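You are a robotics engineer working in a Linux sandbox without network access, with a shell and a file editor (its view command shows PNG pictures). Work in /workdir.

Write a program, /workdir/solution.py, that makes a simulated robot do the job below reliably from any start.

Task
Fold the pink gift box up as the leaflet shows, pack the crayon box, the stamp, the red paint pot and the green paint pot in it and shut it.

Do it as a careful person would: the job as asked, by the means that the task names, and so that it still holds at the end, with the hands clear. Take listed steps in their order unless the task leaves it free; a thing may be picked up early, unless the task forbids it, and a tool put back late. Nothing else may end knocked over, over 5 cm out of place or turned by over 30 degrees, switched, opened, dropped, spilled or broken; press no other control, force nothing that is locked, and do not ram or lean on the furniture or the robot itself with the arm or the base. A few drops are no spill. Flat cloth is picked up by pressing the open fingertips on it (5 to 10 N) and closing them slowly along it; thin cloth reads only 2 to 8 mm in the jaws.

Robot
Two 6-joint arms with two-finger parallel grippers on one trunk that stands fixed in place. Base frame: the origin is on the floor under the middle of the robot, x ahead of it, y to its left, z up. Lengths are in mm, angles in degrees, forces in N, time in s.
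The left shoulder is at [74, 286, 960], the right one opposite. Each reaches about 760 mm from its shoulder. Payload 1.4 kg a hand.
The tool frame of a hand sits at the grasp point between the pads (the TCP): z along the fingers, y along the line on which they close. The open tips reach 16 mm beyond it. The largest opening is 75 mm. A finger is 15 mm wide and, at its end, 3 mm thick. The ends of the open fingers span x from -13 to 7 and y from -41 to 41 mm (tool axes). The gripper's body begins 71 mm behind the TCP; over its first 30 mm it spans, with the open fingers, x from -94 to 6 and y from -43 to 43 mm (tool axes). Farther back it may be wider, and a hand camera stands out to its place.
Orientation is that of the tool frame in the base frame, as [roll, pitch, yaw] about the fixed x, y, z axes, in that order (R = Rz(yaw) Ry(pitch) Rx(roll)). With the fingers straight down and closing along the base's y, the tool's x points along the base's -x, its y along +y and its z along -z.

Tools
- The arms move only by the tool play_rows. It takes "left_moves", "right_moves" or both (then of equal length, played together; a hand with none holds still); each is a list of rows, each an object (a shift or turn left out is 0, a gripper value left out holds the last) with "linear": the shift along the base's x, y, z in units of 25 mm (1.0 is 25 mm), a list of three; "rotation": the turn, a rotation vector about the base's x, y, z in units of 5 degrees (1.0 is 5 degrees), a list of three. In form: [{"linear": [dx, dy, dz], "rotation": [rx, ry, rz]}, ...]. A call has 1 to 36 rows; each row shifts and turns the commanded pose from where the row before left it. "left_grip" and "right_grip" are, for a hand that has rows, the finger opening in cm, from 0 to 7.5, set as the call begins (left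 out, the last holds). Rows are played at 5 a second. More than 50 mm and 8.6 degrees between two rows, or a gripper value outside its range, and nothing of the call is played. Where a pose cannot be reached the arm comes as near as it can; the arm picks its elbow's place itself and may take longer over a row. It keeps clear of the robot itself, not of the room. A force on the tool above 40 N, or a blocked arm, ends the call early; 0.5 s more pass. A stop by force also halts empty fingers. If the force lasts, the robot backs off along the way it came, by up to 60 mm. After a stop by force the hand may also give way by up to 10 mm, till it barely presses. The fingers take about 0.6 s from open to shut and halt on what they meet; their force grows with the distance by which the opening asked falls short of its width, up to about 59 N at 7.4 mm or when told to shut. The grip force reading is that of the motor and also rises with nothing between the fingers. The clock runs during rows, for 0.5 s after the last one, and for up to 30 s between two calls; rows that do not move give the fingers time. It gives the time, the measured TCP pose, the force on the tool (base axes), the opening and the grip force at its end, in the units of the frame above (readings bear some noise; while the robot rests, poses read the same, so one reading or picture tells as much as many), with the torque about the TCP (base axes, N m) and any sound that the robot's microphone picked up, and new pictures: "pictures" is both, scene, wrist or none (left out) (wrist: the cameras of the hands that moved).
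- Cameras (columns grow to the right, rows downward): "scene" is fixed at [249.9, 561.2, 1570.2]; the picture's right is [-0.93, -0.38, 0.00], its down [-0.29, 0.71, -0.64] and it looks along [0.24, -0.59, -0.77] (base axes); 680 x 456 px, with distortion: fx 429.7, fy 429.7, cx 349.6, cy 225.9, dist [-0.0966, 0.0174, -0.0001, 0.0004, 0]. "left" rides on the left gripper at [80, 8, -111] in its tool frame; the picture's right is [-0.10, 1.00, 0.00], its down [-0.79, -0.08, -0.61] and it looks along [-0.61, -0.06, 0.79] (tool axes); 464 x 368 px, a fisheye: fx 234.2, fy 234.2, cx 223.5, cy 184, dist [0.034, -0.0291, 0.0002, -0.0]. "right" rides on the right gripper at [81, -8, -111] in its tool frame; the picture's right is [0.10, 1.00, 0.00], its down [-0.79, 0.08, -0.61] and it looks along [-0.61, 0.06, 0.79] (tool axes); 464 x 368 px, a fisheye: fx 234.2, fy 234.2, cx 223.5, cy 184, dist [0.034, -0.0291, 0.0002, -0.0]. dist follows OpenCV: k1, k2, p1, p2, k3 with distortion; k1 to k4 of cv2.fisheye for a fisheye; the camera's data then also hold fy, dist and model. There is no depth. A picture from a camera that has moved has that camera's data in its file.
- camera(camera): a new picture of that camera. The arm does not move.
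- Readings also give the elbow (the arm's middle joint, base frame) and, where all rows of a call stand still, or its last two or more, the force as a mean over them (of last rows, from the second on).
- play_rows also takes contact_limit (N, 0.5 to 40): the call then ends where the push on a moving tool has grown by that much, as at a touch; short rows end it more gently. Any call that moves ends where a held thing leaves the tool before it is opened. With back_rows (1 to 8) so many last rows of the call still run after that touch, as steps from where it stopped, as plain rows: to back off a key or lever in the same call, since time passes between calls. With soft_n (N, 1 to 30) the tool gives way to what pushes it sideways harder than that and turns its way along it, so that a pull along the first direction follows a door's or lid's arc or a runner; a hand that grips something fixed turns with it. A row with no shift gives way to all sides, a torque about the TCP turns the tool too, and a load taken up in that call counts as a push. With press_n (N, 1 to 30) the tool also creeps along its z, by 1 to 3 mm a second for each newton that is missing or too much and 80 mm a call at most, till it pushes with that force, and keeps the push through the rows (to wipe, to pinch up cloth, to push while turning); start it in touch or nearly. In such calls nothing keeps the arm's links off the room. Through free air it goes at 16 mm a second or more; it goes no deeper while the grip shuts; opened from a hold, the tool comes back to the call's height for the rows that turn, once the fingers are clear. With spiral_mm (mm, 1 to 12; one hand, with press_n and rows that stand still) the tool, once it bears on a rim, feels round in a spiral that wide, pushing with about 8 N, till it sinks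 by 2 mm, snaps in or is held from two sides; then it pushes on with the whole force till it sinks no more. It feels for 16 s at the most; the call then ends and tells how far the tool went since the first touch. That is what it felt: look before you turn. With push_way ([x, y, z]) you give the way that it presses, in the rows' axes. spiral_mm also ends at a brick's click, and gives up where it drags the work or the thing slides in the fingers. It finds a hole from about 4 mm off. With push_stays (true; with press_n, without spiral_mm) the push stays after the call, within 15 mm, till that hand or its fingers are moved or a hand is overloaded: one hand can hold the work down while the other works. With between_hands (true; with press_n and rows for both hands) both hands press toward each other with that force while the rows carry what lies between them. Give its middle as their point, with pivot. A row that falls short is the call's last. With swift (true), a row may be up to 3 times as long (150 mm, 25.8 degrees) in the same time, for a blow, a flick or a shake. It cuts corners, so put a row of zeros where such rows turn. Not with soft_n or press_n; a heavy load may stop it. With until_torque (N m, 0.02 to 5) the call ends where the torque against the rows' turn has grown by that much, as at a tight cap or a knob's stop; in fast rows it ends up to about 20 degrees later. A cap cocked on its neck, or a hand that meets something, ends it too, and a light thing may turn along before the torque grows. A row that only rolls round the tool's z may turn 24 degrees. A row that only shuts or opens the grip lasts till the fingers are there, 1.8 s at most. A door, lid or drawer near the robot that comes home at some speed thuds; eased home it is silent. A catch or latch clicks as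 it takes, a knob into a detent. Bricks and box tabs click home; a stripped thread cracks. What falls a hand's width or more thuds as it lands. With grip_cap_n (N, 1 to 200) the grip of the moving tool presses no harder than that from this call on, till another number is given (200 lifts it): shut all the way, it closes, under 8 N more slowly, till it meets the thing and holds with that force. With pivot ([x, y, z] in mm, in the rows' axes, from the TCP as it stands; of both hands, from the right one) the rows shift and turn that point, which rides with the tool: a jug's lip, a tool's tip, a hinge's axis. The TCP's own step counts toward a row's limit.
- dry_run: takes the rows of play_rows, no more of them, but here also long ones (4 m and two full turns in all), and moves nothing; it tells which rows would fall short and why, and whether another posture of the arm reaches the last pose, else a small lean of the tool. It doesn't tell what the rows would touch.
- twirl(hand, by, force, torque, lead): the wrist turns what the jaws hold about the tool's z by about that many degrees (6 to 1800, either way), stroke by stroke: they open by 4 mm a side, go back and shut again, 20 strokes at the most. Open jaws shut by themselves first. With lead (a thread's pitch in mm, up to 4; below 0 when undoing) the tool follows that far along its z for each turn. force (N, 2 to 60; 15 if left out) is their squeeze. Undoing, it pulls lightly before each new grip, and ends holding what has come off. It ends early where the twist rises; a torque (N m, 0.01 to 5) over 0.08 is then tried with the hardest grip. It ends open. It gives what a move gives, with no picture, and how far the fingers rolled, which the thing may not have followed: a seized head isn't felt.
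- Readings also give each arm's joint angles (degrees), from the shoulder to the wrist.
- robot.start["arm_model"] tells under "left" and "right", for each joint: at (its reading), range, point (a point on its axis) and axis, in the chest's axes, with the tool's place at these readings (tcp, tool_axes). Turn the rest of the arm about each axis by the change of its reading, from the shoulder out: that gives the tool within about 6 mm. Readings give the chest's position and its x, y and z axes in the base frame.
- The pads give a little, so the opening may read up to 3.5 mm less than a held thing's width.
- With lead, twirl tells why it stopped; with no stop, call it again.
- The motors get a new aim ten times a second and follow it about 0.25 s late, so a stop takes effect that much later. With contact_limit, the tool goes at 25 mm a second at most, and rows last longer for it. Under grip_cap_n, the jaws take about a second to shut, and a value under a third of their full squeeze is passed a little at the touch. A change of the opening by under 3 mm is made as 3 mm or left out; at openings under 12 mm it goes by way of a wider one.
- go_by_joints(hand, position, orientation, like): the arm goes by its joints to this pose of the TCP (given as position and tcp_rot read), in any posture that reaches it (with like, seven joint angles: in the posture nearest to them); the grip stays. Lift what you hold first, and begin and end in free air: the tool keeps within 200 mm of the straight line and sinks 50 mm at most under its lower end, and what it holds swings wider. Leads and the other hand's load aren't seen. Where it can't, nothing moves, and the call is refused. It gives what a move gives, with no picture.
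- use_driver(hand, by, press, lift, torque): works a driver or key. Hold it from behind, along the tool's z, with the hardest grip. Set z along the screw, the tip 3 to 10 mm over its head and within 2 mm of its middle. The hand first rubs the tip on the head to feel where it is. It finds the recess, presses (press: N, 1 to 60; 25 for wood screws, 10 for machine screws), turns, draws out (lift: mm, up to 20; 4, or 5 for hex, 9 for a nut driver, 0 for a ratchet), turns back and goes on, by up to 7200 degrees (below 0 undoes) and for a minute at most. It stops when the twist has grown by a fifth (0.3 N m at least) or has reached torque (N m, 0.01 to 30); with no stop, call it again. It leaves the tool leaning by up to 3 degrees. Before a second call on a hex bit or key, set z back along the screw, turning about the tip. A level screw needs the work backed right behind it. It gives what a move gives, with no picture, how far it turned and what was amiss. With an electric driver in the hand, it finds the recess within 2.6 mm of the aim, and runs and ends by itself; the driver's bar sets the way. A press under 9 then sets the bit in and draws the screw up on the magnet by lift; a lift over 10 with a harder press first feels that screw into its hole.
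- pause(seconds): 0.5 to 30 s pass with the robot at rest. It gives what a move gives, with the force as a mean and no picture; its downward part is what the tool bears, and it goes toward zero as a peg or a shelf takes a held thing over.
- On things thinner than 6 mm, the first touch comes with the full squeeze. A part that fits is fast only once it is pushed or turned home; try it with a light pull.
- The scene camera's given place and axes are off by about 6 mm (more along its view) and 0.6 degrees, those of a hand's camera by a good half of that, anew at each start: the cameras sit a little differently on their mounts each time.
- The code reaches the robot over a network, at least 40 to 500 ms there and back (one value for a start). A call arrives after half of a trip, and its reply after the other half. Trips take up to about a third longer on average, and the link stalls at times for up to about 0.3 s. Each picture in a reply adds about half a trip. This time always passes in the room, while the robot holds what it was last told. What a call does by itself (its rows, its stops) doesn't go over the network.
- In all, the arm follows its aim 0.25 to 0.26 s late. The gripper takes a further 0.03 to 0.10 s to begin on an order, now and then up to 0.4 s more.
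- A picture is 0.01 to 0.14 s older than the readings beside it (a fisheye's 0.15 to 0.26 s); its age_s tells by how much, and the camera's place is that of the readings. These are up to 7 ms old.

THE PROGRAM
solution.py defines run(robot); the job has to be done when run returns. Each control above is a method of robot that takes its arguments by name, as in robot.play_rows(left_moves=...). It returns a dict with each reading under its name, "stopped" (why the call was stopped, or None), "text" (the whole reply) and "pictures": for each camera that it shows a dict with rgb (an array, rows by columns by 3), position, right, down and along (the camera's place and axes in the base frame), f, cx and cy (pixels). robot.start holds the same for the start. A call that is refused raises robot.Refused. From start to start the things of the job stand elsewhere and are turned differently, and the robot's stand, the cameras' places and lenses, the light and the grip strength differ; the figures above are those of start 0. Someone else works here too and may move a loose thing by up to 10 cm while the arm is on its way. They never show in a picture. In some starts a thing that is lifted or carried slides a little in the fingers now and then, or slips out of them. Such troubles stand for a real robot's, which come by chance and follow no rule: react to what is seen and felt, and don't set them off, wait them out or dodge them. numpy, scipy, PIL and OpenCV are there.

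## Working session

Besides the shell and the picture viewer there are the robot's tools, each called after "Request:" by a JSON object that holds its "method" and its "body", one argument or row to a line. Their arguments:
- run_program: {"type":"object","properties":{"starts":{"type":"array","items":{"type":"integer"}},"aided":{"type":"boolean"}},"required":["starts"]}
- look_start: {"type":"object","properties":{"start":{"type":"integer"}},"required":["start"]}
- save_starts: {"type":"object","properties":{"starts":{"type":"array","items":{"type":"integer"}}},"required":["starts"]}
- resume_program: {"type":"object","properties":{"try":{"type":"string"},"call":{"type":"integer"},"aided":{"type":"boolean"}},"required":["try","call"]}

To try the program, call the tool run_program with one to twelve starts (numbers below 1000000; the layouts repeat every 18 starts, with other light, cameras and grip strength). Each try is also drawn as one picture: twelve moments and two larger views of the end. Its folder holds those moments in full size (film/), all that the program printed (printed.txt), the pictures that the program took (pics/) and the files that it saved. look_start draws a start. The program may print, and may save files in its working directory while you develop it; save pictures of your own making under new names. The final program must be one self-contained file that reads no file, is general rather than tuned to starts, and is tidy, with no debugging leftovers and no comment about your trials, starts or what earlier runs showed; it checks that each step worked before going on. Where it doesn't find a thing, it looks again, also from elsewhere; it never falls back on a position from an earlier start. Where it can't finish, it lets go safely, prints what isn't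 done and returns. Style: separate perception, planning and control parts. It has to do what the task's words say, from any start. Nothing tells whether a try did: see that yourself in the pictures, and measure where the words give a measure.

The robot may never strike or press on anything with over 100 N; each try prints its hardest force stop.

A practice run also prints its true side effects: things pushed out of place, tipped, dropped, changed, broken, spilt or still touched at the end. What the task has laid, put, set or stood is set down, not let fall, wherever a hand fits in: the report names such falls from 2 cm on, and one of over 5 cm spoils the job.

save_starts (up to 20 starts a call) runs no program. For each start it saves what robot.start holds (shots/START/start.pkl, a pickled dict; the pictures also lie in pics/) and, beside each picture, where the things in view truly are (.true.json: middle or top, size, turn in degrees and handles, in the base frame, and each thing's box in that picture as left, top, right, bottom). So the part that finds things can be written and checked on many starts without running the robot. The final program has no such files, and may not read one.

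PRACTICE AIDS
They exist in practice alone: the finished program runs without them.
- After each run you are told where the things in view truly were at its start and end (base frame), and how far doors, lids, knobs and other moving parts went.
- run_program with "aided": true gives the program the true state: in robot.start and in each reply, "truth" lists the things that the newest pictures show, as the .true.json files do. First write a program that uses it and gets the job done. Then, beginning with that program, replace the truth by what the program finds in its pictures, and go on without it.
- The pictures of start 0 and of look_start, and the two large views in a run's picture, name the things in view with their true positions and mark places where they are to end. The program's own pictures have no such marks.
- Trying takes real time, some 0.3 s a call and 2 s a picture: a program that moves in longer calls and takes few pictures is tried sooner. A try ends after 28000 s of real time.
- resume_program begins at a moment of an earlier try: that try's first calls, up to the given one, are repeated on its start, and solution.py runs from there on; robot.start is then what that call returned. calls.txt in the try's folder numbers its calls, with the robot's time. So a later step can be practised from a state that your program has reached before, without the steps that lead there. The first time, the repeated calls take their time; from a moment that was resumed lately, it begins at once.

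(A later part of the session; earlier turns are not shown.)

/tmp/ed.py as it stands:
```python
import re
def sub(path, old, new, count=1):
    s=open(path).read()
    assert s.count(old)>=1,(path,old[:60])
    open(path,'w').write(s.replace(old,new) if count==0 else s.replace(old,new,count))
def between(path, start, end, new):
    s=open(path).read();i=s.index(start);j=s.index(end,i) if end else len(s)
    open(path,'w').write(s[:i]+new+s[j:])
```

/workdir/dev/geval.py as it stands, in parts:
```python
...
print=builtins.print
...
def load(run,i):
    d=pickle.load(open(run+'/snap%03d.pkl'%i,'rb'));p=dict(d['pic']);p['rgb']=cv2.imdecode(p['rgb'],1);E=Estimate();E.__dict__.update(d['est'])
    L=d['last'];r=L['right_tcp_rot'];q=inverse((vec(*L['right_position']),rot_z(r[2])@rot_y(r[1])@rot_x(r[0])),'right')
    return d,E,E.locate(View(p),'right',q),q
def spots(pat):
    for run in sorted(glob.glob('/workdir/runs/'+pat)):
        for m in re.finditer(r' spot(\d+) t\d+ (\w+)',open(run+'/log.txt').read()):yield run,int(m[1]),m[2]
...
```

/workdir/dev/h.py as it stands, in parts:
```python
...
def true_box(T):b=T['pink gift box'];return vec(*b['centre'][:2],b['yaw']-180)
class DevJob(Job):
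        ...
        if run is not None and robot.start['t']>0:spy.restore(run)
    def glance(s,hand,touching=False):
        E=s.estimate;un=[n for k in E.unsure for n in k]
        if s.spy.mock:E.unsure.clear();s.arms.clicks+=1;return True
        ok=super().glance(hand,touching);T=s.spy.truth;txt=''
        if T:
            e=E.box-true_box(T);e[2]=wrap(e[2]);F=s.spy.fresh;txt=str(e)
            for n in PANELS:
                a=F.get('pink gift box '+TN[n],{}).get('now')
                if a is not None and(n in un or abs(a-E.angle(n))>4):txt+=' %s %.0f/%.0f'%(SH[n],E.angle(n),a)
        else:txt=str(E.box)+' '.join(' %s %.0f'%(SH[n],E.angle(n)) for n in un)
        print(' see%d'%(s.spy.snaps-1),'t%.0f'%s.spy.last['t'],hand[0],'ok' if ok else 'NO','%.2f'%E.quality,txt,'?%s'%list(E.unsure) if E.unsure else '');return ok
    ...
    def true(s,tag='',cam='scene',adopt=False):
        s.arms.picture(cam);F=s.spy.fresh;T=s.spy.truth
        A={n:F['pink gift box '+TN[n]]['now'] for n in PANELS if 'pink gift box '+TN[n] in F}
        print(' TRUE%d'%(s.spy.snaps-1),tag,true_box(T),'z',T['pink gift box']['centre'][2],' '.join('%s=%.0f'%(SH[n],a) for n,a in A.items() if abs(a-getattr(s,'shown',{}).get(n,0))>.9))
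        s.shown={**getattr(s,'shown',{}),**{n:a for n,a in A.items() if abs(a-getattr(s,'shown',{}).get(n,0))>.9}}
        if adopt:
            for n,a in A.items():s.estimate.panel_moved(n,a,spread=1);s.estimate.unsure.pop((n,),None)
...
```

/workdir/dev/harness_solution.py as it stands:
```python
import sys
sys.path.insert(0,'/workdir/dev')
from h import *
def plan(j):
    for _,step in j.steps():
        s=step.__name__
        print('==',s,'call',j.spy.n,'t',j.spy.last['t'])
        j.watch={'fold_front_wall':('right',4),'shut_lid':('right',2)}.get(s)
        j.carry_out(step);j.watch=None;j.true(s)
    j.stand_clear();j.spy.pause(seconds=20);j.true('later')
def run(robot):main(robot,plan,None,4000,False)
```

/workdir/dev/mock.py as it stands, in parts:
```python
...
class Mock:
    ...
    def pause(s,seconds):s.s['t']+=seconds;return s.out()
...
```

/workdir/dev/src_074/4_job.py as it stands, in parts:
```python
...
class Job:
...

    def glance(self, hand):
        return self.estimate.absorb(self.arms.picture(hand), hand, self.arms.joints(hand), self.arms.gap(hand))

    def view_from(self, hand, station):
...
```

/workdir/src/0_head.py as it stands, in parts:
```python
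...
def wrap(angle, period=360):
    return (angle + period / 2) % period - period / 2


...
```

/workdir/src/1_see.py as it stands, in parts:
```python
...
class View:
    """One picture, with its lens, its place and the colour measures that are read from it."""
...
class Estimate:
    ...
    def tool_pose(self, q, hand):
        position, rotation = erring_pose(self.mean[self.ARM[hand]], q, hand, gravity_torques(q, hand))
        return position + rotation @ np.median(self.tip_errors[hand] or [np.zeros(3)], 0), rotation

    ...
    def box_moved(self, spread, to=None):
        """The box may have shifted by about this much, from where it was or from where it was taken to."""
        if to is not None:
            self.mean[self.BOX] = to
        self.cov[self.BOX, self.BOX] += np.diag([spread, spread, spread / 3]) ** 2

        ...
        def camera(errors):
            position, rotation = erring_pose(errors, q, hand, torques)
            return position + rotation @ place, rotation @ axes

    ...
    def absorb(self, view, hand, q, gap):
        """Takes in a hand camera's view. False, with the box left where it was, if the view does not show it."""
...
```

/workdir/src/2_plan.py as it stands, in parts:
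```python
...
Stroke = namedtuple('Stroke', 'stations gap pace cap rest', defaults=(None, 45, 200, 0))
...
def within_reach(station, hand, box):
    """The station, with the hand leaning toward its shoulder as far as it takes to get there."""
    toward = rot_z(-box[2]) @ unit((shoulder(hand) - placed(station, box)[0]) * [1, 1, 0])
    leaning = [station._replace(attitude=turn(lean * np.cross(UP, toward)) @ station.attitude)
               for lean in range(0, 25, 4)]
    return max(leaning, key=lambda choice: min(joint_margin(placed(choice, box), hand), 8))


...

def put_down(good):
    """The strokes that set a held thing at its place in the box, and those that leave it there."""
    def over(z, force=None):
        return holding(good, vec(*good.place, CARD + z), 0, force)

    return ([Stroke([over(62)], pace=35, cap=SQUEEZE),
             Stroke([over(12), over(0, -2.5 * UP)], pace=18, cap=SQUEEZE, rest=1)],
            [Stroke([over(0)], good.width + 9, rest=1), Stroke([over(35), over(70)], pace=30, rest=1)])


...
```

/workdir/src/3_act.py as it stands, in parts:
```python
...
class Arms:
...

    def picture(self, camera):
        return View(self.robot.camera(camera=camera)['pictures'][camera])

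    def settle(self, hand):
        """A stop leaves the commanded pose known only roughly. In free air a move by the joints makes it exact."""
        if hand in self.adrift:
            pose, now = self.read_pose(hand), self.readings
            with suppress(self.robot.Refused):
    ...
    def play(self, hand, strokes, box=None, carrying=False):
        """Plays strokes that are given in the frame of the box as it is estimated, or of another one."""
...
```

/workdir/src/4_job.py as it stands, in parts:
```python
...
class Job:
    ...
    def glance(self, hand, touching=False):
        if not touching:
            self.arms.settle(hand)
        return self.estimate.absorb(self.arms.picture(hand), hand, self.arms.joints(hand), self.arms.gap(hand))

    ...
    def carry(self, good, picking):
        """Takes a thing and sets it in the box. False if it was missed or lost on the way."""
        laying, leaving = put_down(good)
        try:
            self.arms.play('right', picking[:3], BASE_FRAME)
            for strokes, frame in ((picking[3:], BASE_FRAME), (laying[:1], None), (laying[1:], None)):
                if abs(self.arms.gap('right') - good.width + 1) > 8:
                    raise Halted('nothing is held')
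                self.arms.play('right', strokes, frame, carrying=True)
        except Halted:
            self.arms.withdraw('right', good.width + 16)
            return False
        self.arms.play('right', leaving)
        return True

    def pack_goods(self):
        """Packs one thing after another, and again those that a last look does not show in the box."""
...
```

```bash
cd /workdir; cat > /tmp/abs.py <<'E'
import sys;sys.path.insert(0,'/workdir/dev')
from geval import *
last=None
for run,i,nm in spots('076_start*'):
    d,E,v,q=load(run,i);L=d['last']
    if L['right_position'][1]<-50 or not L['right_position'][0]<460:continue
    T=d['truth'];tb=true_box(T);e0=E.box-tb;e0[2]=wrap(e0[2]);p0=E.tool_pose(q,'right')[0];E.box_moved(4)
    ok=E.absorb(v,'right',q,L['right_finger_gap']);e1=E.box-tb;e1[2]=wrap(e1[2])
    if run!=last:print();print(run[23:],e0,end=': ')
    last=run;print('%s%d %.2f'%('' if ok else 'NO',i,E.quality),(e1-e0).round().astype(int),end=' ')
E
timeout 500 python3 /tmp/abs.py
```

```text
18 [-6.8  5.6 -0.1]: 78 0.86 [1 0 1] 81 0.80 [1 3 0] 83 0.82 [-1  2  1] 85 0.85 [-2  2  1] 88 0.77 [0 2 1] 
20 [ 5.3  2.  -0.1]: 82 0.77 [-1  1  0] 84 0.81 [-2  0  0] 86 0.85 [-1  0  0] 88 0.80 [-1  0  0] 
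21 [-5.9 -2.3  0. ]: 80 0.80 [-1  2  0] 82 0.82 [-1  2  0] 84 0.81 [0 1 0] 87 0.79 [0 3 0] 
22 [-7.8  3.6  0.3]: 80 0.79 [0 2 0] 82 0.83 [-1  2  0] 84 0.82 [-2  2  0] 87 0.80 [0 3 0] 
23 [-5.9 -1.  -0.4]: 81 0.80 [0 3 0] 85 0.82 [-2  3  0] 87 0.84 [-2  2  0] 90 0.82 [-1  3  0] 
25 [-9.8 -5.8 -0.7]: 79 0.78 [0 0 0] 81 0.80 [-1  1  0] 83 0.84 [-1  1  1] 86 0.69 [3 3 1] 
26 [ 1.4  3.7 -0.3]: 81 0.73 [0 3 0] 83 0.78 [0 2 0] 85 0.83 [0 2 0] 88 0.78 [0 3 0] 
27 [-9.   3.2  0.1]: 78 0.80 [-2  1  0] 81 0.82 [-1  0  0] 83 0.84 [-1  0  0] 87 0.78 [0 2 0] 
31 [-15.4  -0.9  -0.3]: 81 0.74 [1 2 0] 83 0.80 [-1  1  0] 85 0.81 [-1  2  0] 88 0.54 [7 9 0] 
32 [ 1.8 -0.6 -0.3]: 76 0.81 [2 2 0] 78 0.79 [0 2 0] 80 0.89 [0 2 0] 84 0.79 [1 3 1] 
33 [14.2  0.5 -0.2]: 85 0.88 [0 1 0] 87 0.83 [-1  2  0] 89 0.80 [-1  1  0] 91 0.83 [-2  2  0] 95 0.87 [1 1 0] NO97 0.38 [0 0 0] NO98 0.22 [0 0 0] 99 0.71 [10 -8 11] 100 0.81 [ 9 -2 10] 101 0.77 [10 -3 10] 102 0.73 [12 -6 11] 103 0.62 [ 8 -4  9] NO104 0.47 [0 0 0] NO105 0.33 [0 0 0] 107 0.89 [11 -6 10] 108 0.75 [10 -4 10] 
```

```bash
cd /workdir; python3 - <<'E'
import sys;sys.path.insert(0,'/tmp')
from ed import *
p='src/3_act.py'
sub(p,'''    def picture(self, camera):
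        return View(''','''    def picture(self, camera):
        """A picture is older than the readings, so it is taken once the hands have come to rest."""
        for _ in range(4):
            before, self.readings = self.readings, self.robot.pause(seconds=0.5)
            if all(np.allclose(before[hand + '_position'], self.readings[hand + '_position'], 0, 2) for hand in HANDS):
                break
        return View(''')
p='src/2_plan.py'
sub(p,"def put_down(good):","def put_down(good, box):")
sub(p,"""            [Stroke([over(0)], good.width + 9, rest=1), Stroke([over(35), over(70)], pace=30, rest=1)])""",
"""            [Stroke([over(0)], good.width + 9, rest=1),
             Stroke([over(35), within_reach(over(70), 'right', box)], pace=30, rest=1)])""")
p='src/4_job.py'
sub(p,"put_down(good)","put_down(good, self.estimate.box)")
sub(p,"""        self.arms.play('right', leaving)
        return True""","""        self.arms.play('right', leaving)
        self.estimate.box_moved(4)
        self.glance('right')
        return True""")
p='dev/h.py'
sub(p,"s.arms.picture(cam);F=s.spy.fresh;T=s.spy.truth","if not s.spy.truth:return\n        s.spy.camera(camera=cam);F=s.spy.fresh;T=s.spy.truth")
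E
grep -n "touching" src/*.py; cat dev/all.sh; cp dev/harness_solution.py solution.py; grep -n "def pause\|def __getattr__" dev/*.py; time dev/all.sh 0 1 6 10 12 16 17
```

```text
src/4_job.py:20:    def glance(self, hand, touching=False):
src/4_job.py:21:        if not touching:
#!/bin/bash
cd /workdir
for i in ${@:-0 1 2 3 4 5 6 7 8 9 10 11 12 13 14 15 16 17}; do echo "--- $i $(timeout 100 python3 dev/mock2.py $i 2>&1 | grep -v -e '^==' -e '^  -- ' -e 'squeezed True' -e '^calls' -e 'MOCK DONE' -e 'mock: unr' -e TRUE -e ' tip \[' | awk '{k=$1$2$4$5; if(!(k in s)){print; s[k]=1}}' | tail -6)"; done
dev/h.py:39:    def __getattr__(s,name):
dev/mock.py:34:    def pause(s,seconds):s.s['t']+=seconds;return s.out()
--- 0 
--- 1 
--- 6 
--- 10 
--- 12 
--- 16 
--- 17 
real	0m26.237s
user	0m26.116s
sys	0m1.557s
```

```bash
cd /workdir; python3 - <<'E'
import sys;sys.path.insert(0,'/tmp')
from ed import *
sub('src/4_job.py','''    def glance(self, hand, touching=False):
        if not touching:
            self.arms.settle(hand)
''','''    def glance(self, hand):
        self.arms.settle(hand)
''')
sub('dev/h.py',"def glance(s,hand,touching=False):","def glance(s,hand):")
sub('dev/h.py',"super().glance(hand,touching)","super().glance(hand)")
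E
dev/all.sh 3 15; rm -rf dev/src_079; cp -r src dev/src_079; df -h . | tail -1
```

```text
--- 3 
--- 15 
/dev/vda        252G  5.6G   76G   7% /
```

Request:
{"method": "run_program", "body": {
  "starts": [19,24,28,30,34,35,37,42,46,48,65,51],
  "aided": true
}}

```text
start 19: the program ran to its end; ended at 848 s after 580 calls; force stops 0; side effects: none; picture: runs/079_start19/film.png
truly, at the start (base frame, mm): pink gift box middle [430.0, 256.0, 741.0], turned 161.0 degrees; crayon box middle [521.0, -176.0, 757.0], turned -81.0 degrees; pink gift box inside top [429.0, 254.0, 743.0], turned 161.0 degrees; stamp middle [357.0, -193.0, 758.0], turned -90.0 degrees; red paint pot middle [436.0, -147.0, 763.0], turned -104.0 degrees; green paint pot middle [443.0, -222.0, 763.0], turned -64.0 degrees; pink gift box right back ear middle [295.0, 197.0, 741.0], turned to 0.0 degrees (shut 90.0, open 0.0); pink gift box right lid wing middle [273.0, 102.0, 741.0], turned to 0.0 degrees (shut 90.0, open 0.0); pink gift box back wall middle [398.0, 162.0, 741.0], turned to -0.0 degrees (shut 90.0, open 0.0); pink gift box lid middle [368.0, 73.0, 741.0], turned to 0.0 degrees (shut 90.0, open 0.0); pink gift box lid flap middle [339.0, -12.0, 741.0], turned to 0.0 degrees (shut 90.0, open 0.0); pink gift box right side middle [326.0, 291.0, 741.0], turned to 0.0 degrees (shut 90.0, open 0.0); goods board middle [436.0, -185.0, 744.0], turned -84.0 degrees; pink gift box left lid wing middle [461.0, 38.0, 741.0], turned to 0.0 degrees (shut 90.0, open 0.0); pink gift box left back ear middle [501.0, 128.0, 741.0], turned to 0.0 degrees (shut 90.0, open 0.0); pink gift box right front ear middle [359.0, 387.0, 741.0], turned to -0.0 degrees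 (shut 90.0, open 0.0)
truly, at the end (base frame, mm): pink gift box middle [362.0, 52.0, 741.0], turned -1.0 degrees; crayon box middle [364.0, 84.0, 752.0], turned -1.0 degrees; pink gift box inside top [362.0, 53.0, 743.0], turned -1.0 degrees; stamp middle [361.0, 23.0, 753.0], turned -91.0 degrees; pink gift box wall top middle [361.0, -22.0, 787.0], turned to 90.0 degrees (shut 90.0, open 0.0); pink gift box front wall middle [361.0, -25.0, 764.0], turned to 89.3 degrees (shut 90.0, open 0.0); pink gift box inner wall middle [361.0, -18.0, 764.0], turned to 89.1 degrees (shut 90.0, open 0.0); pink gift box back wall middle [363.0, 129.0, 764.0], turned to 87.4 degrees (shut 90.0, open 0.0); pink gift box lid flap middle [361.0, -13.0, 762.0], turned to 84.3 degrees (shut 90.0, open 0.0); pink gift box left front ear middle [304.0, -21.0, 764.0], turned to 89.6 degrees (shut 90.0, open 0.0); pink gift box right back ear middle [424.0, 125.0, 764.0], turned to 89.4 degrees (shut 90.0, open 0.0); pink gift box left back ear middle [302.0, 126.0, 764.0], turned to 89.4 degrees (shut 90.0, open 0.0); pink gift box lid middle [362.0, 59.0, 783.0], turned to 95.3 degrees (shut 90.0, open 0.0); pink gift box left lid wing middle [281.0, 58.0, 766.0], turned to 92.0 degrees (shut 90.0, open 0.0); pink gift box left side middle [276.0, 53.0, 764.0], turned to 90.6 degrees (shut 90.0, open 0.0); pink gift box right lid wing middle [444.0, 56.0, 766.0], turned to 90.5 degrees (shut 90.0, open 0.0)
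truly, parts that move: pink gift box right back ear turns from 90 (shut) to 0 (open) degrees: 0 at the start, -13 to 168.7 on the way, 89.4 at the end; pink gift box right lid wing turns from 90 (shut) to 0 (open) degrees: 0 at the start, 0 to 166.6 on the way, 90.5 at the end; pink gift box back wall turns from 90 (shut) to 0 (open) degrees: -0 at the start, -0.1 to 90.7 on the way, 87.4 at the end; pink gift box lid turns from 90 (shut) to 0 (open) degrees: 0 at the start, -0.4 to 95.3 on the way, 95.3 at the end; pink gift box lid flap turns from 90 (shut) to 0 (open) degrees: 0 at the start, 0 to 112.4 on the way, 84.3 at the end; pink gift box right side turns from 90 (shut) to 0 (open) degrees: 0 at the start, 0 to 140.3 on the way, 90.1 at the end; pink gift box left lid wing turns from 90 (shut) to 0 (open) degrees: 0 at the start, 0 to 168.8 on the way, 92 at the end; pink gift box left back ear turns from 90 (shut) to 0 (open) degrees: 0 at the start, -11.5 to 166.8 on the way, 89.4 at the end
calls 580 t 847.2 real 1723 cpu 24

start 24: the program ran to its end; ended at 851 s after 571 calls; force stops 0; side effects: none; picture: runs/079_start24/film.png
truly, at the start (base frame, mm): pink gift box middle [399.0, 164.0, 741.0], turned -148.0 degrees; crayon box middle [396.0, -259.0, 757.0], turned 100.0 degrees; pink gift box inside top [400.0, 162.0, 743.0], turned -148.0 degrees; stamp middle [560.0, -239.0, 758.0], turned 91.0 degrees; red paint pot middle [482.0, -287.0, 763.0], turned 77.0 degrees; green paint pot middle [473.0, -211.0, 763.0], turned 117.0 degrees; pink gift box right side middle [307.0, 105.0, 741.0], turned to 0.0 degrees (shut 90.0, open 0.0); pink gift box right back ear middle [360.0, 22.0, 741.0], turned to 0.0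 degrees (shut 90.0, open 0.0); pink gift box right front ear middle [253.0, 191.0, 741.0], turned to -0.0 degrees (shut 90.0, open 0.0); pink gift box back wall middle [452.0, 80.0, 741.0], turned to -0.0 degrees (shut 90.0, open 0.0); pink gift box right lid wing middle [421.0, -55.0, 741.0], turned to 0.0 degrees (shut 90.0, open 0.0); pink gift box front wall middle [346.0, 248.0, 741.0], turned to -0.0 degrees (shut 90.0, open 0.0); pink gift box wall top middle [332.0, 269.0, 741.0], turned to -0.0 degrees (shut 90.0, open 0.0); pink gift box inner wall middle [318.0, 291.0, 741.0], turned to 0.0 degrees (shut 90.0, open 0.0); pink gift box lid middle [503.0, 1.0, 741.0], turned to 0.0 degrees (shut 90.0, open 0.0); pink gift box left side middle [491.0, 222.0, 741.0], turned to 0.0 degrees (shut 90.0, open 0.0)
truly, at the end (base frame, mm): pink gift box middle [355.0, 51.0, 741.0], turned 1.0 degrees; crayon box middle [355.0, 83.0, 752.0], turned -178.0 degrees; pink gift box inside top [355.0, 53.0, 743.0], turned 1.0 degrees; stamp middle [354.0, 22.0, 753.0], turned 91.0 degrees; pink gift box wall top middle [356.0, -22.0, 786.0], turned to 91.0 degrees (shut 90.0, open 0.0); pink gift box front wall middle [356.0, -26.0, 764.0], turned to 89.4 degrees (shut 90.0, open 0.0); pink gift box inner wall middle [356.0, -18.0, 764.0], turned to 88.2 degrees (shut 90.0, open 0.0); pink gift box back wall middle [354.0, 129.0, 764.0], turned to 87.4 degrees (shut 90.0, open 0.0); pink gift box lid flap middle [356.0, -14.0, 762.0], turned to 84.3 degrees (shut 90.0, open 0.0); pink gift box left front ear middle [299.0, -23.0, 763.0], turned to 89.6 degrees (shut 90.0, open 0.0); pink gift box right back ear middle [415.0, 126.0, 764.0], turned to 89.4 degrees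 (shut 90.0, open 0.0); pink gift box left back ear middle [293.0, 124.0, 763.0], turned to 89.5 degrees (shut 90.0, open 0.0); pink gift box lid middle [355.0, 58.0, 783.0], turned to 95.3 degrees (shut 90.0, open 0.0); pink gift box left side middle [269.0, 50.0, 764.0], turned to 91.4 degrees (shut 90.0, open 0.0); pink gift box left lid wing middle [273.0, 55.0, 766.0], turned to 91.7 degrees (shut 90.0, open 0.0); pink gift box right lid wing middle [437.0, 58.0, 766.0], turned to 90.7 degrees (shut 90.0, open 0.0)
truly, parts that move: pink gift box right side turns from 90 (shut) to 0 (open) degrees: 0 at the start, 0 to 140.8 on the way, 90.2 at the end; pink gift box right back ear turns from 90 (shut) to 0 (open) degrees: 0 at the start, -13.6 to 165.9 on the way, 89.4 at the end; pink gift box right front ear turns from 90 (shut) to 0 (open) degrees: -0 at the start, -13.6 to 161.5 on the way, 89.6 at the end; pink gift box back wall turns from 90 (shut) to 0 (open) degrees: -0 at the start, -0.2 to 90.7 on the way, 87.4 at the end; pink gift box right lid wing turns from 90 (shut) to 0 (open) degrees: 0 at the start, 0 to 167.1 on the way, 90.7 at the end; pink gift box front wall turns from 90 (shut) to 0 (open) degrees: -0 at the start, -0 to 90.8 on the way, 89.4 at the end; pink gift box wall top turns from 90 (shut) to 0 (open) degrees: -0 at the start, -0 to 97.9 on the way, 91 at the end; pink gift box inner wall turns from 90 (shut) to 0 (open) degrees: 0 at the start, -0.1 to 101.4 on the way, 88.2 at the end
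calls 571 t 850.4 real 1709 cpu 22

start 28: the program ran to its end; ended at 891 s after 592 calls; force stops 1, the hardest at 40 N; side effects: none; picture: runs/079_start28/film.png
truly, at the start (base frame, mm): pink gift box middle [440.0, 271.0, 741.0], turned -161.0 degrees; crayon box middle [512.0, -181.0, 757.0], turned -102.0 degrees; pink gift box inside top [440.0, 269.0, 743.0], turned -161.0 degrees; stamp middle [353.0, -140.0, 758.0], turned -111.0 degrees; red paint pot middle [443.0, -124.0, 763.0], turned -125.0 degrees; green paint pot middle [423.0, -197.0, 763.0], turned -85.0 degrees; pink gift box right side middle [336.0, 236.0, 741.0], turned to 0.0 degrees (shut 90.0, open 0.0); pink gift box right back ear middle [368.0, 143.0, 741.0], turned to 0.0 degrees (shut 90.0, open 0.0); pink gift box right front ear middle [304.0, 333.0, 741.0], turned to -0.0 degrees (shut 90.0, open 0.0); pink gift box right lid wing middle [408.0, 54.0, 741.0], turned to 0.0 degrees (shut 90.0, open 0.0); goods board middle [430.0, -160.0, 744.0], turned -105.0 degrees; pink gift box back wall middle [471.0, 177.0, 741.0], turned to -0.0 degrees (shut 90.0, open 0.0); pink gift box front wall middle [408.0, 365.0, 741.0], turned to -0.0 degrees (shut 90.0, open 0.0); pink gift box lid middle [501.0, 88.0, 741.0], turned to 0.0 degrees (shut 90.0, open 0.0); pink gift box wall top middle [400.0, 390.0, 741.0], turned to -0.0 degrees (shut 90.0, open 0.0); pink gift box inner wall middle [392.0, 414.0, 741.0], turned to 0.0 degrees (shut 90.0, open 0.0)
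truly, at the end (base frame, mm): pink gift box middle [354.0, 51.0, 741.0], turned -1.0 degrees; crayon box middle [359.0, 83.0, 752.0], turned 179.0 degrees; pink gift box inside top [354.0, 52.0, 743.0], turned -1.0 degrees; stamp middle [356.0, 23.0, 753.0], turned -91.0 degrees; green paint pot middle [398.0, 21.0, 758.0], turned -85.0 degrees; pink gift box wall top middle [353.0, -23.0, 787.0], turned to 86.4 degrees (shut 90.0, open 0.0); pink gift box front wall middle [353.0, -26.0, 764.0], turned to 89.4 degrees (shut 90.0, open 0.0); pink gift box back wall middle [356.0, 128.0, 764.0], turned to 87.4 degrees (shut 90.0, open 0.0); pink gift box inner wall middle [353.0, -19.0, 765.0], turned to 92.8 degrees (shut 90.0, open 0.0); pink gift box lid flap middle [353.0, -14.0, 762.0], turned to 84.3 degrees (shut 90.0, open 0.0); pink gift box left front ear middle [295.0, -21.0, 764.0], turned to 89.6 degrees (shut 90.0, open 0.0); pink gift box right back ear middle [417.0, 123.0, 764.0], turned to 89.4 degrees (shut 90.0, open 0.0); pink gift box left back ear middle [295.0, 126.0, 764.0], turned to 89.4 degrees (shut 90.0, open 0.0); pink gift box lid middle [355.0, 58.0, 783.0], turned to 95.3 degrees (shut 90.0, open 0.0); goods board middle [430.0, -160.0, 744.0], turned -105.0 degrees; pink gift box left lid wing middle [273.0, 58.0, 766.0], turned to 91.6 degrees (shut 90.0, open 0.0)
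truly, parts that move: pink gift box right side turns from 90 (shut) to 0 (open) degrees: 0 at the start, 0 to 141.9 on the way, 90.1 at the end; pink gift box right back ear turns from 90 (shut) to 0 (open) degrees: 0 at the start, -16.6 to 168.3 on the way, 89.4 at the end; pink gift box right front ear turns from 90 (shut) to 0 (open) degrees: -0 at the start, -16.6 to 158.8 on the way, 89.6 at the end; pink gift box right lid wing turns from 90 (shut) to 0 (open) degrees: 0 at the start, 0 to 169.1 on the way, 91 at the end; pink gift box back wall turns from 90 (shut) to 0 (open) degrees: -0 at the start, -0.1 to 90.7 on the way, 87.4 at the end; pink gift box front wall turns from 90 (shut) to 0 (open) degrees: -0 at the start, -3.2 to 91.2 on the way, 89.4 at the end; pink gift box lid turns from 90 (shut) to 0 (open) degrees: 0 at the start, -0.3 to 95.3 on the way, 95.3 at the end; pink gift box wall top turns from 90 (shut) to 0 (open) degrees: -0 at the start, -0 to 97.8 on the way, 86.4 at the end
calls 592 t 890.9 real 1796 cpu 24

start 30: the program ran to its end; ended at 885 s after 576 calls; force stops 0; side effects: none; picture: runs/079_start30/film.png
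truly, at the start (base frame, mm): pink gift box middle [440.0, 128.0, 741.0], turned 146.0 degrees; crayon box middle [571.0, -225.0, 757.0], turned -87.0 degrees; pink gift box inside top [439.0, 127.0, 743.0], turned 146.0 degrees; stamp middle [406.0, -225.0, 758.0], turned -96.0 degrees; red paint pot middle [489.0, -187.0, 763.0], turned -110.0 degrees; green paint pot middle [489.0, -263.0, 763.0], turned -70.0 degrees; pink gift box right back ear middle [294.0, 107.0, 741.0], turned to 0.0 degrees (shut 90.0, open 0.0); pink gift box right lid wing middle [248.0, 21.0, 741.0], turned to 0.0 degrees (shut 90.0, open 0.0); pink gift box lid middle [332.0, -32.0, 741.0], turned to -0.0 degrees (shut 90.0, open 0.0); pink gift box back wall middle [384.0, 46.0, 741.0], turned to -0.0 degrees (shut 90.0, open 0.0); pink gift box right side middle [349.0, 189.0, 741.0], turned to 0.0 degrees (shut 90.0, open 0.0); pink gift box lid flap middle [282.0, -106.0, 741.0], turned to 0.0 degrees (shut 90.0, open 0.0); pink gift box left lid wing middle [412.0, -90.0, 741.0], turned to 0.0 degrees (shut 90.0, open 0.0); pink gift box left back ear middle [475.0, -15.0, 741.0], turned to 0.0 degrees (shut 90.0, open 0.0); goods board middle [486.0, -225.0, 744.0], turned -90.0 degrees; pink gift box right front ear middle [406.0, 273.0, 741.0], turned to -0.0 degrees (shut 90.0, open 0.0)
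truly, at the end (base frame, mm): pink gift box middle [366.0, 48.0, 741.0], turned 1.0 degrees; crayon box middle [367.0, 76.0, 752.0], turned 1.0 degrees; pink gift box inside top [366.0, 49.0, 743.0], turned 1.0 degrees; stamp middle [363.0, 18.0, 753.0], turned -88.0 degrees; pink gift box wall top middle [367.0, -26.0, 786.0], turned to 91.0 degrees (shut 90.0, open 0.0); pink gift box back wall middle [365.0, 125.0, 764.0], turned to 87.4 degrees (shut 90.0, open 0.0); pink gift box front wall middle [367.0, -29.0, 764.0], turned to 89.4 degrees (shut 90.0, open 0.0); pink gift box inner wall middle [367.0, -22.0, 764.0], turned to 88.1 degrees (shut 90.0, open 0.0); pink gift box lid flap middle [367.0, -18.0, 762.0], turned to 84.3 degrees (shut 90.0, open 0.0); pink gift box left back ear middle [304.0, 120.0, 764.0], turned to 89.4 degrees (shut 90.0, open 0.0); pink gift box left front ear middle [309.0, -27.0, 764.0], turned to 89.6 degrees (shut 90.0, open 0.0); pink gift box right back ear middle [426.0, 122.0, 764.0], turned to 89.5 degrees (shut 90.0, open 0.0); pink gift box lid middle [366.0, 55.0, 783.0], turned to 95.2 degrees (shut 90.0, open 0.0); pink gift box right side middle [452.0, 49.0, 764.0], turned to 89.8 degrees (shut 90.0, open 0.0); pink gift box right lid wing middle [448.0, 54.0, 766.0], turned to 87.7 degrees (shut 90.0, open 0.0); pink gift box left lid wing middle [284.0, 51.0, 766.0], turned to 91.4 degrees (shut 90.0, open 0.0)
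truly, parts that move: pink gift box right back ear turns from 90 (shut) to 0 (open) degrees: 0 at the start, -7.5 to 169.3 on the way, 89.5 at the end; pink gift box right lid wing turns from 90 (shut) to 0 (open) degrees: 0 at the start, 0 to 147.4 on the way, 87.7 at the end; pink gift box lid turns from 90 (shut) to 0 (open) degrees: -0 at the start, -0.3 to 95.2 on the way, 95.2 at the end; pink gift box back wall turns from 90 (shut) to 0 (open) degrees: -0 at the start, -0.8 to 90.7 on the way, 87.4 at the end; pink gift box right side turns from 90 (shut) to 0 (open) degrees: 0 at the start, 0 to 137.7 on the way, 89.8 at the end; pink gift box lid flap turns from 90 (shut) to 0 (open) degrees: 0 at the start, 0 to 115.8 on the way, 84.3 at the end; pink gift box left lid wing turns from 90 (shut) to 0 (open) degrees: 0 at the start, 0 to 169.9 on the way, 91.4 at the end; pink gift box left back ear turns from 90 (shut) to 0 (open) degrees: 0 at the start, -10.3 to 167.2 on the way, 89.4 at the end
calls 576 t 884.2 real 1788 cpu 23

start 34: the program ran to its end; ended at 926 s after 609 calls; force stops 0; side effects: none; picture: runs/079_start34/film.png
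truly, at the start (base frame, mm): pink gift box middle [441.0, 211.0, 741.0], turned 154.0 degrees; crayon box middle [561.0, -232.0, 757.0], turned -84.0 degrees; pink gift box inside top [441.0, 209.0, 743.0], turned 154.0 degrees; stamp middle [396.0, -242.0, 758.0], turned -93.0 degrees; red paint pot middle [477.0, -199.0, 763.0], turned -107.0 degrees; green paint pot middle [482.0, -275.0, 763.0], turned -67.0 degrees; pink gift box right lid wing middle [265.0, 79.0, 741.0], turned to 0.0 degrees (shut 90.0, open 0.0); pink gift box lid middle [355.0, 37.0, 741.0], turned to -0.0 degrees (shut 90.0, open 0.0); pink gift box lid flap middle [315.0, -43.0, 741.0], turned to 0.0 degrees (shut 90.0, open 0.0); pink gift box right back ear middle [300.0, 171.0, 741.0], turned to 0.0 degrees (shut 90.0, open 0.0); pink gift box back wall middle [397.0, 122.0, 741.0], turned to -0.0 degrees (shut 90.0, open 0.0); pink gift box left lid wing middle [443.0, -9.0, 741.0], turned to 0.0 degrees (shut 90.0, open 0.0); pink gift box right side middle [344.0, 259.0, 741.0], turned to 0.0 degrees (shut 90.0, open 0.0); pink gift box left back ear middle [495.0, 74.0, 741.0], turned to 0.0 degrees (shut 90.0, open 0.0); pink gift box left side middle [539.0, 162.0, 741.0], turned to 0.0 degrees (shut 90.0, open 0.0); pink gift box right front ear middle [389.0, 350.0, 741.0], turned to -0.0 degrees (shut 90.0, open 0.0)
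truly, at the end (base frame, mm): pink gift box middle [367.0, 55.0, 741.0], turned 1.0 degrees; crayon box middle [367.0, 86.0, 752.0], turned 1.0 degrees; pink gift box inside top [367.0, 56.0, 743.0], turned 1.0 degrees; stamp middle [363.0, 26.0, 753.0], turned -89.0 degrees; pink gift box wall top middle [368.0, -19.0, 787.0], turned to 90.2 degrees (shut 90.0, open 0.0); pink gift box front wall middle [368.0, -22.0, 764.0], turned to 89.3 degrees (shut 90.0, open 0.0); pink gift box inner wall middle [368.0, -15.0, 764.0], turned to 88.9 degrees (shut 90.0, open 0.0); pink gift box back wall middle [365.0, 132.0, 764.0], turned to 87.8 degrees (shut 90.0, open 0.0); pink gift box lid flap middle [368.0, -11.0, 762.0], turned to 84.8 degrees (shut 90.0, open 0.0); pink gift box left front ear middle [310.0, -20.0, 764.0], turned to 89.6 degrees (shut 90.0, open 0.0); pink gift box left back ear middle [304.0, 125.0, 764.0], turned to 93.1 degrees (shut 90.0, open 0.0); pink gift box right back ear middle [426.0, 128.0, 764.0], turned to 92.9 degrees (shut 90.0, open 0.0); pink gift box lid middle [366.0, 61.0, 783.0], turned to 94.8 degrees (shut 90.0, open 0.0); pink gift box left lid wing middle [285.0, 57.0, 766.0], turned to 92.5 degrees (shut 90.0, open 0.0); pink gift box left side middle [280.0, 53.0, 764.0], turned to 90.4 degrees (shut 90.0, open 0.0); pink gift box right lid wing middle [448.0, 61.0, 766.0], turned to 91.0 degrees (shut 90.0, open 0.0)
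truly, parts that move: pink gift box right lid wing turns from 90 (shut) to 0 (open) degrees: 0 at the start, 0 to 167.5 on the way, 91 at the end; pink gift box lid turns from 90 (shut) to 0 (open) degrees: -0 at the start, -0.3 to 94.8 on the way, 94.8 at the end; pink gift box lid flap turns from 90 (shut) to 0 (open) degrees: 0 at the start, 0 to 110.9 on the way, 84.8 at the end; pink gift box right back ear turns from 90 (shut) to 0 (open) degrees: 0 at the start, -12.5 to 166.4 on the way, 92.9 at the end; pink gift box back wall turns from 90 (shut) to 0 (open) degrees: -0 at the start, -0.5 to 90.7 on the way, 87.8 at the end; pink gift box left lid wing turns from 90 (shut) to 0 (open) degrees: 0 at the start, 0 to 170.5 on the way, 92.5 at the end; pink gift box right side turns from 90 (shut) to 0 (open) degrees: 0 at the start, 0 to 140.3 on the way, 89.8 at the end; pink gift box left back ear turns from 90 (shut) to 0 (open) degrees: 0 at the start, -14.4 to 169.6 on the way, 93.1 at the end
calls 609 t 926.0 real 1868 cpu 24

start 35: the program ran to its end; ended at 976 s after 585 calls; force stops 0; side effects: none; picture: runs/079_start35/film.png
truly, at the start (base frame, mm): pink gift box middle [357.0, 318.0, 741.0], turned 180.0 degrees; crayon box middle [461.0, -144.0, 757.0], turned -88.0 degrees; pink gift box inside top [357.0, 316.0, 743.0], turned 180.0 degrees; stamp middle [296.0, -142.0, 758.0], turned -97.0 degrees; red paint pot middle [379.0, -105.0, 763.0], turned -111.0 degrees; green paint pot middle [378.0, -181.0, 763.0], turned -71.0 degrees; pink gift box lid flap middle [356.0, 35.0, 741.0], turned to 0.0 degrees (shut 90.0, open 0.0); goods board middle [376.0, -143.0, 744.0], turned -91.0 degrees; pink gift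 box back wall middle [356.0, 219.0, 741.0], turned to -0.0 degrees (shut 90.0, open 0.0); pink gift box right back ear middle [247.0, 220.0, 741.0], turned to 0.0 degrees (shut 90.0, open 0.0); pink gift box right side middle [247.0, 318.0, 741.0], turned to 0.0 degrees (shut 90.0, open 0.0); pink gift box lid middle [356.0, 125.0, 741.0], turned to 0.0 degrees (shut 90.0, open 0.0); pink gift box right lid wing middle [257.0, 122.0, 741.0], turned to 0.0 degrees (shut 90.0, open 0.0); pink gift box left back ear middle [465.0, 219.0, 741.0], turned to 0.0 degrees (shut 90.0, open 0.0); pink gift box left side middle [466.0, 318.0, 741.0], turned to 0.0 degrees (shut 90.0, open 0.0); pink gift box left lid wing middle [455.0, 122.0, 741.0], turned to 0.0 degrees (shut 90.0, open 0.0)
truly, at the end (base frame, mm): pink gift box middle [359.0, 51.0, 741.0], turned 1.0 degrees; pink gift box inside top [359.0, 53.0, 743.0], turned 1.0 degrees; stamp middle [357.0, 19.0, 753.0], turned -179.0 degrees; red paint pot middle [307.0, 17.0, 758.0], turned -111.0 degrees; green paint pot middle [406.0, 19.0, 758.0], turned -70.0 degrees; pink gift box wall top middle [360.0, -23.0, 786.0], turned to 91.4 degrees (shut 90.0, open 0.0); pink gift box front wall middle [360.0, -26.0, 764.0], turned to 89.4 degrees (shut 90.0, open 0.0); pink gift box inner wall middle [360.0, -19.0, 764.0], turned to 87.7 degrees (shut 90.0, open 0.0); pink gift box lid flap middle [360.0, -14.0, 762.0], turned to 84.3 degrees (shut 90.0, open 0.0); pink gift box back wall middle [358.0, 129.0, 764.0], turned to 87.4 degrees (shut 90.0, open 0.0); pink gift box left front ear middle [302.0, -23.0, 764.0], turned to 89.6 degrees (shut 90.0, open 0.0); pink gift box right back ear middle [419.0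, 125.0, 764.0], turned to 89.4 degrees (shut 90.0, open 0.0); goods board middle [376.0, -143.0, 744.0], turned -91.0 degrees; pink gift box left back ear middle [297.0, 124.0, 764.0], turned to 89.4 degrees (shut 90.0, open 0.0); pink gift box lid middle [359.0, 58.0, 783.0], turned to 95.3 degrees (shut 90.0, open 0.0); pink gift box right side middle [445.0, 52.0, 764.0], turned to 90.5 degrees (shut 90.0, open 0.0)
truly, parts that move: pink gift box lid flap turns from 90 (shut) to 0 (open) degrees: 0 at the start, 0 to 111 on the way, 84.3 at the end; pink gift box back wall turns from 90 (shut) to 0 (open) degrees: -0 at the start, -0.1 to 90.7 on the way, 87.4 at the end; pink gift box right back ear turns from 90 (shut) to 0 (open) degrees: 0 at the start, -10 to 167.4 on the way, 89.4 at the end; pink gift box right side turns from 90 (shut) to 0 (open) degrees: 0 at the start, 0 to 139.2 on the way, 90.5 at the end; pink gift box lid turns from 90 (shut) to 0 (open) degrees: 0 at the start, -0.3 to 95.3 on the way, 95.3 at the end; pink gift box right lid wing turns from 90 (shut) to 0 (open) degrees: 0 at the start, 0 to 167.4 on the way, 90.9 at the end; pink gift box left back ear turns from 90 (shut) to 0 (open) degrees: 0 at the start, -16.4 to 167.2 on the way, 89.4 at the end; pink gift box left side turns from 90 (shut) to 0 (open) degrees: 0 at the start, 0 to 141.8 on the way, 90.9 at the end
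calls 585 t 975.5 real 1932 cpu 23

start 37: the program ran to its end; ended at 870 s after 619 calls; force stops 1, the hardest at 40 N; side effects: none; picture: runs/079_start37/film.png
truly, at the start (base frame, mm): pink gift box middle [430.0, 256.0, 741.0], turned 161.0 degrees; crayon box middle [521.0, -176.0, 757.0], turned -81.0 degrees; pink gift box inside top [429.0, 254.0, 743.0], turned 161.0 degrees; stamp middle [357.0, -193.0, 758.0], turned -90.0 degrees; red paint pot middle [436.0, -147.0, 763.0], turned -104.0 degrees; green paint pot middle [443.0, -222.0, 763.0], turned -64.0 degrees; pink gift box right lid wing middle [273.0, 102.0, 741.0], turned to 0.0 degrees (shut 90.0, open 0.0); pink gift box right back ear middle [295.0, 197.0, 741.0], turned to 0.0 degrees (shut 90.0, open 0.0); pink gift box lid middle [368.0, 73.0, 741.0], turned to 0.0 degrees (shut 90.0, open 0.0); pink gift box lid flap middle [339.0, -12.0, 741.0], turned to 0.0 degrees (shut 90.0, open 0.0); pink gift box back wall middle [398.0, 162.0, 741.0], turned to -0.0 degrees (shut 90.0, open 0.0); pink gift box right side middle [326.0, 291.0, 741.0], turned to 0.0 degrees (shut 90.0, open 0.0); pink gift box left lid wing middle [461.0, 38.0, 741.0], turned to 0.0 degrees (shut 90.0, open 0.0); pink gift box left back ear middle [501.0, 128.0, 741.0], turned to 0.0 degrees (shut 90.0, open 0.0); pink gift box left side middle [533.0, 221.0, 741.0], turned to 0.0 degrees (shut 90.0, open 0.0); pink gift box right front ear middle [359.0, 387.0, 741.0], turned to -0.0 degrees (shut 90.0, open 0.0)
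truly, at the end (base frame, mm): pink gift box middle [363.0, 50.0, 741.0], turned -1.0 degrees; crayon box middle [366.0, 83.0, 752.0], turned -1.0 degrees; pink gift box inside top [363.0, 51.0, 743.0], turned -1.0 degrees; stamp middle [359.0, 22.0, 753.0], turned -90.0 degrees; pink gift box wall top middle [361.0, -24.0, 787.0], turned to 89.9 degrees (shut 90.0, open 0.0); pink gift box front wall middle [361.0, -27.0, 764.0], turned to 89.4 degrees (shut 90.0, open 0.0); pink gift box inner wall middle [361.0, -20.0, 764.0], turned to 89.2 degrees (shut 90.0, open 0.0); pink gift box back wall middle [364.0, 127.0, 764.0], turned to 87.4 degrees (shut 90.0, open 0.0); pink gift box lid flap middle [362.0, -15.0, 762.0], turned to 84.3 degrees (shut 90.0, open 0.0); pink gift box left front ear middle [304.0, -23.0, 764.0], turned to 89.6 degrees (shut 90.0, open 0.0); pink gift box left back ear middle [303.0, 124.0, 764.0], turned to 89.4 degrees (shut 90.0, open 0.0); pink gift box right back ear middle [425.0, 122.0, 764.0], turned to 89.4 degrees (shut 90.0, open 0.0); pink gift box lid middle [363.0, 57.0, 783.0], turned to 95.2 degrees (shut 90.0, open 0.0); pink gift box left lid wing middle [281.0, 56.0, 766.0], turned to 91.8 degrees (shut 90.0, open 0.0); pink gift box left side middle [276.0, 51.0, 764.0], turned to 90.2 degrees (shut 90.0, open 0.0); goods board middle [436.0, -185.0, 744.0], turned -84.0 degrees
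truly, parts that move: pink gift box right lid wing turns from 90 (shut) to 0 (open) degrees: 0 at the start, 0 to 169.7 on the way, 92.2 at the end; pink gift box right back ear turns from 90 (shut) to 0 (open) degrees: 0 at the start, -11.2 to 167 on the way, 89.4 at the end; pink gift box lid turns from 90 (shut) to 0 (open) degrees: 0 at the start, -0.2 to 95.3 on the way, 95.2 at the end; pink gift box lid flap turns from 90 (shut) to 0 (open) degrees: 0 at the start, 0 to 110 on the way, 84.3 at the end; pink gift box back wall turns from 90 (shut) to 0 (open) degrees: -0 at the start, -0.1 to 90.7 on the way, 87.4 at the end; pink gift box right side turns from 90 (shut) to 0 (open) degrees: 0 at the start, 0 to 139.4 on the way, 89.7 at the end; pink gift box left lid wing turns from 90 (shut) to 0 (open) degrees: 0 at the start, 0 to 169.1 on the way, 91.8 at the end; pink gift box left back ear turns from 90 (shut) to 0 (open) degrees: 0 at the start, -10 to 168.8 on the way, 89.4 at the end
calls 619 t 870.0 real 1780 cpu 24

start 42: the program ran to its end; ended at 909 s after 580 calls; force stops 0; side effects: none; picture: runs/079_start42/film.png
truly, at the start (base frame, mm): pink gift box middle [399.0, 164.0, 741.0], turned -148.0 degrees; crayon box middle [396.0, -259.0, 757.0], turned 100.0 degrees; pink gift box inside top [400.0, 162.0, 743.0], turned -148.0 degrees; stamp middle [560.0, -239.0, 758.0], turned 91.0 degrees; red paint pot middle [482.0, -287.0, 763.0], turned 77.0 degrees; green paint pot middle [473.0, -211.0, 763.0], turned 117.0 degrees; pink gift box right side middle [307.0, 105.0, 741.0], turned to 0.0 degrees (shut 90.0, open 0.0); pink gift box right back ear middle [360.0, 22.0, 741.0], turned to 0.0 degrees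 (shut 90.0, open 0.0); pink gift box right front ear middle [253.0, 191.0, 741.0], turned to -0.0 degrees (shut 90.0, open 0.0); goods board middle [480.0, -249.0, 744.0], turned 97.0 degrees; pink gift box back wall middle [452.0, 80.0, 741.0], turned to -0.0 degrees (shut 90.0, open 0.0); pink gift box right lid wing middle [421.0, -55.0, 741.0], turned to 0.0 degrees (shut 90.0, open 0.0); pink gift box front wall middle [346.0, 247.0, 741.0], turned to -0.0 degrees (shut 90.0, open 0.0); pink gift box wall top middle [332.0, 269.0, 741.0], turned to -0.0 degrees (shut 90.0, open 0.0); pink gift box inner wall middle [318.0, 291.0, 741.0], turned to 0.0 degrees (shut 90.0, open 0.0); pink gift box lid middle [503.0, 0.0, 741.0], turned to 0.0 degrees (shut 90.0, open 0.0)
truly, at the end (base frame, mm): pink gift box middle [354.0, 53.0, 741.0], turned 0.0 degrees; crayon box middle [357.0, 86.0, 752.0], turned -179.0 degrees; pink gift box inside top [354.0, 54.0, 743.0], turned 0.0 degrees; stamp middle [352.0, 26.0, 753.0], turned 90.0 degrees; pink gift box wall top middle [355.0, -21.0, 786.0], turned to 91.5 degrees (shut 90.0, open 0.0); pink gift box front wall middle [355.0, -24.0, 764.0], turned to 89.4 degrees (shut 90.0, open 0.0); pink gift box inner wall middle [355.0, -17.0, 764.0], turned to 87.7 degrees (shut 90.0, open 0.0); pink gift box back wall middle [354.0, 130.0, 764.0], turned to 87.4 degrees (shut 90.0, open 0.0); pink gift box lid flap middle [355.0, -12.0, 762.0], turned to 84.3 degrees (shut 90.0, open 0.0); pink gift box left front ear middle [297.0, -21.0, 763.0], turned to 89.6 degrees (shut 90.0, open 0.0); pink gift box left back ear middle [294.0, 126.0, 763.0], turned to 89.4 degrees (shut 90.0, open 0.0); pink gift box right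 back ear middle [415.0, 126.0, 764.0], turned to 89.4 degrees (shut 90.0, open 0.0); pink gift box lid middle [354.0, 60.0, 783.0], turned to 95.3 degrees (shut 90.0, open 0.0); pink gift box right lid wing middle [436.0, 58.0, 766.0], turned to 90.9 degrees (shut 90.0, open 0.0); pink gift box right side middle [441.0, 53.0, 764.0], turned to 90.0 degrees (shut 90.0, open 0.0); pink gift box left lid wing middle [273.0, 58.0, 766.0], turned to 92.1 degrees (shut 90.0, open 0.0)
truly, parts that move: pink gift box right side turns from 90 (shut) to 0 (open) degrees: 0 at the start, 0 to 142.2 on the way, 90 at the end; pink gift box right back ear turns from 90 (shut) to 0 (open) degrees: 0 at the start, -16.7 to 165.6 on the way, 89.4 at the end; pink gift box right front ear turns from 90 (shut) to 0 (open) degrees: -0 at the start, -16.7 to 160.7 on the way, 89.6 at the end; pink gift box back wall turns from 90 (shut) to 0 (open) degrees: -0 at the start, -0.1 to 90.7 on the way, 87.4 at the end; pink gift box right lid wing turns from 90 (shut) to 0 (open) degrees: 0 at the start, 0 to 167.4 on the way, 90.9 at the end; pink gift box front wall turns from 90 (shut) to 0 (open) degrees: -0 at the start, -2.5 to 90.9 on the way, 89.4 at the end; pink gift box wall top turns from 90 (shut) to 0 (open) degrees: -0 at the start, -0 to 98.6 on the way, 91.5 at the end; pink gift box inner wall turns from 90 (shut) to 0 (open) degrees: 0 at the start, 0 to 108.9 on the way, 87.7 at the end
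calls 580 t 908.3 real 1843 cpu 23

start 46: the program ran to its end; ended at 836 s after 576 calls; force stops 0; side effects: none; picture: runs/079_start46/film.png
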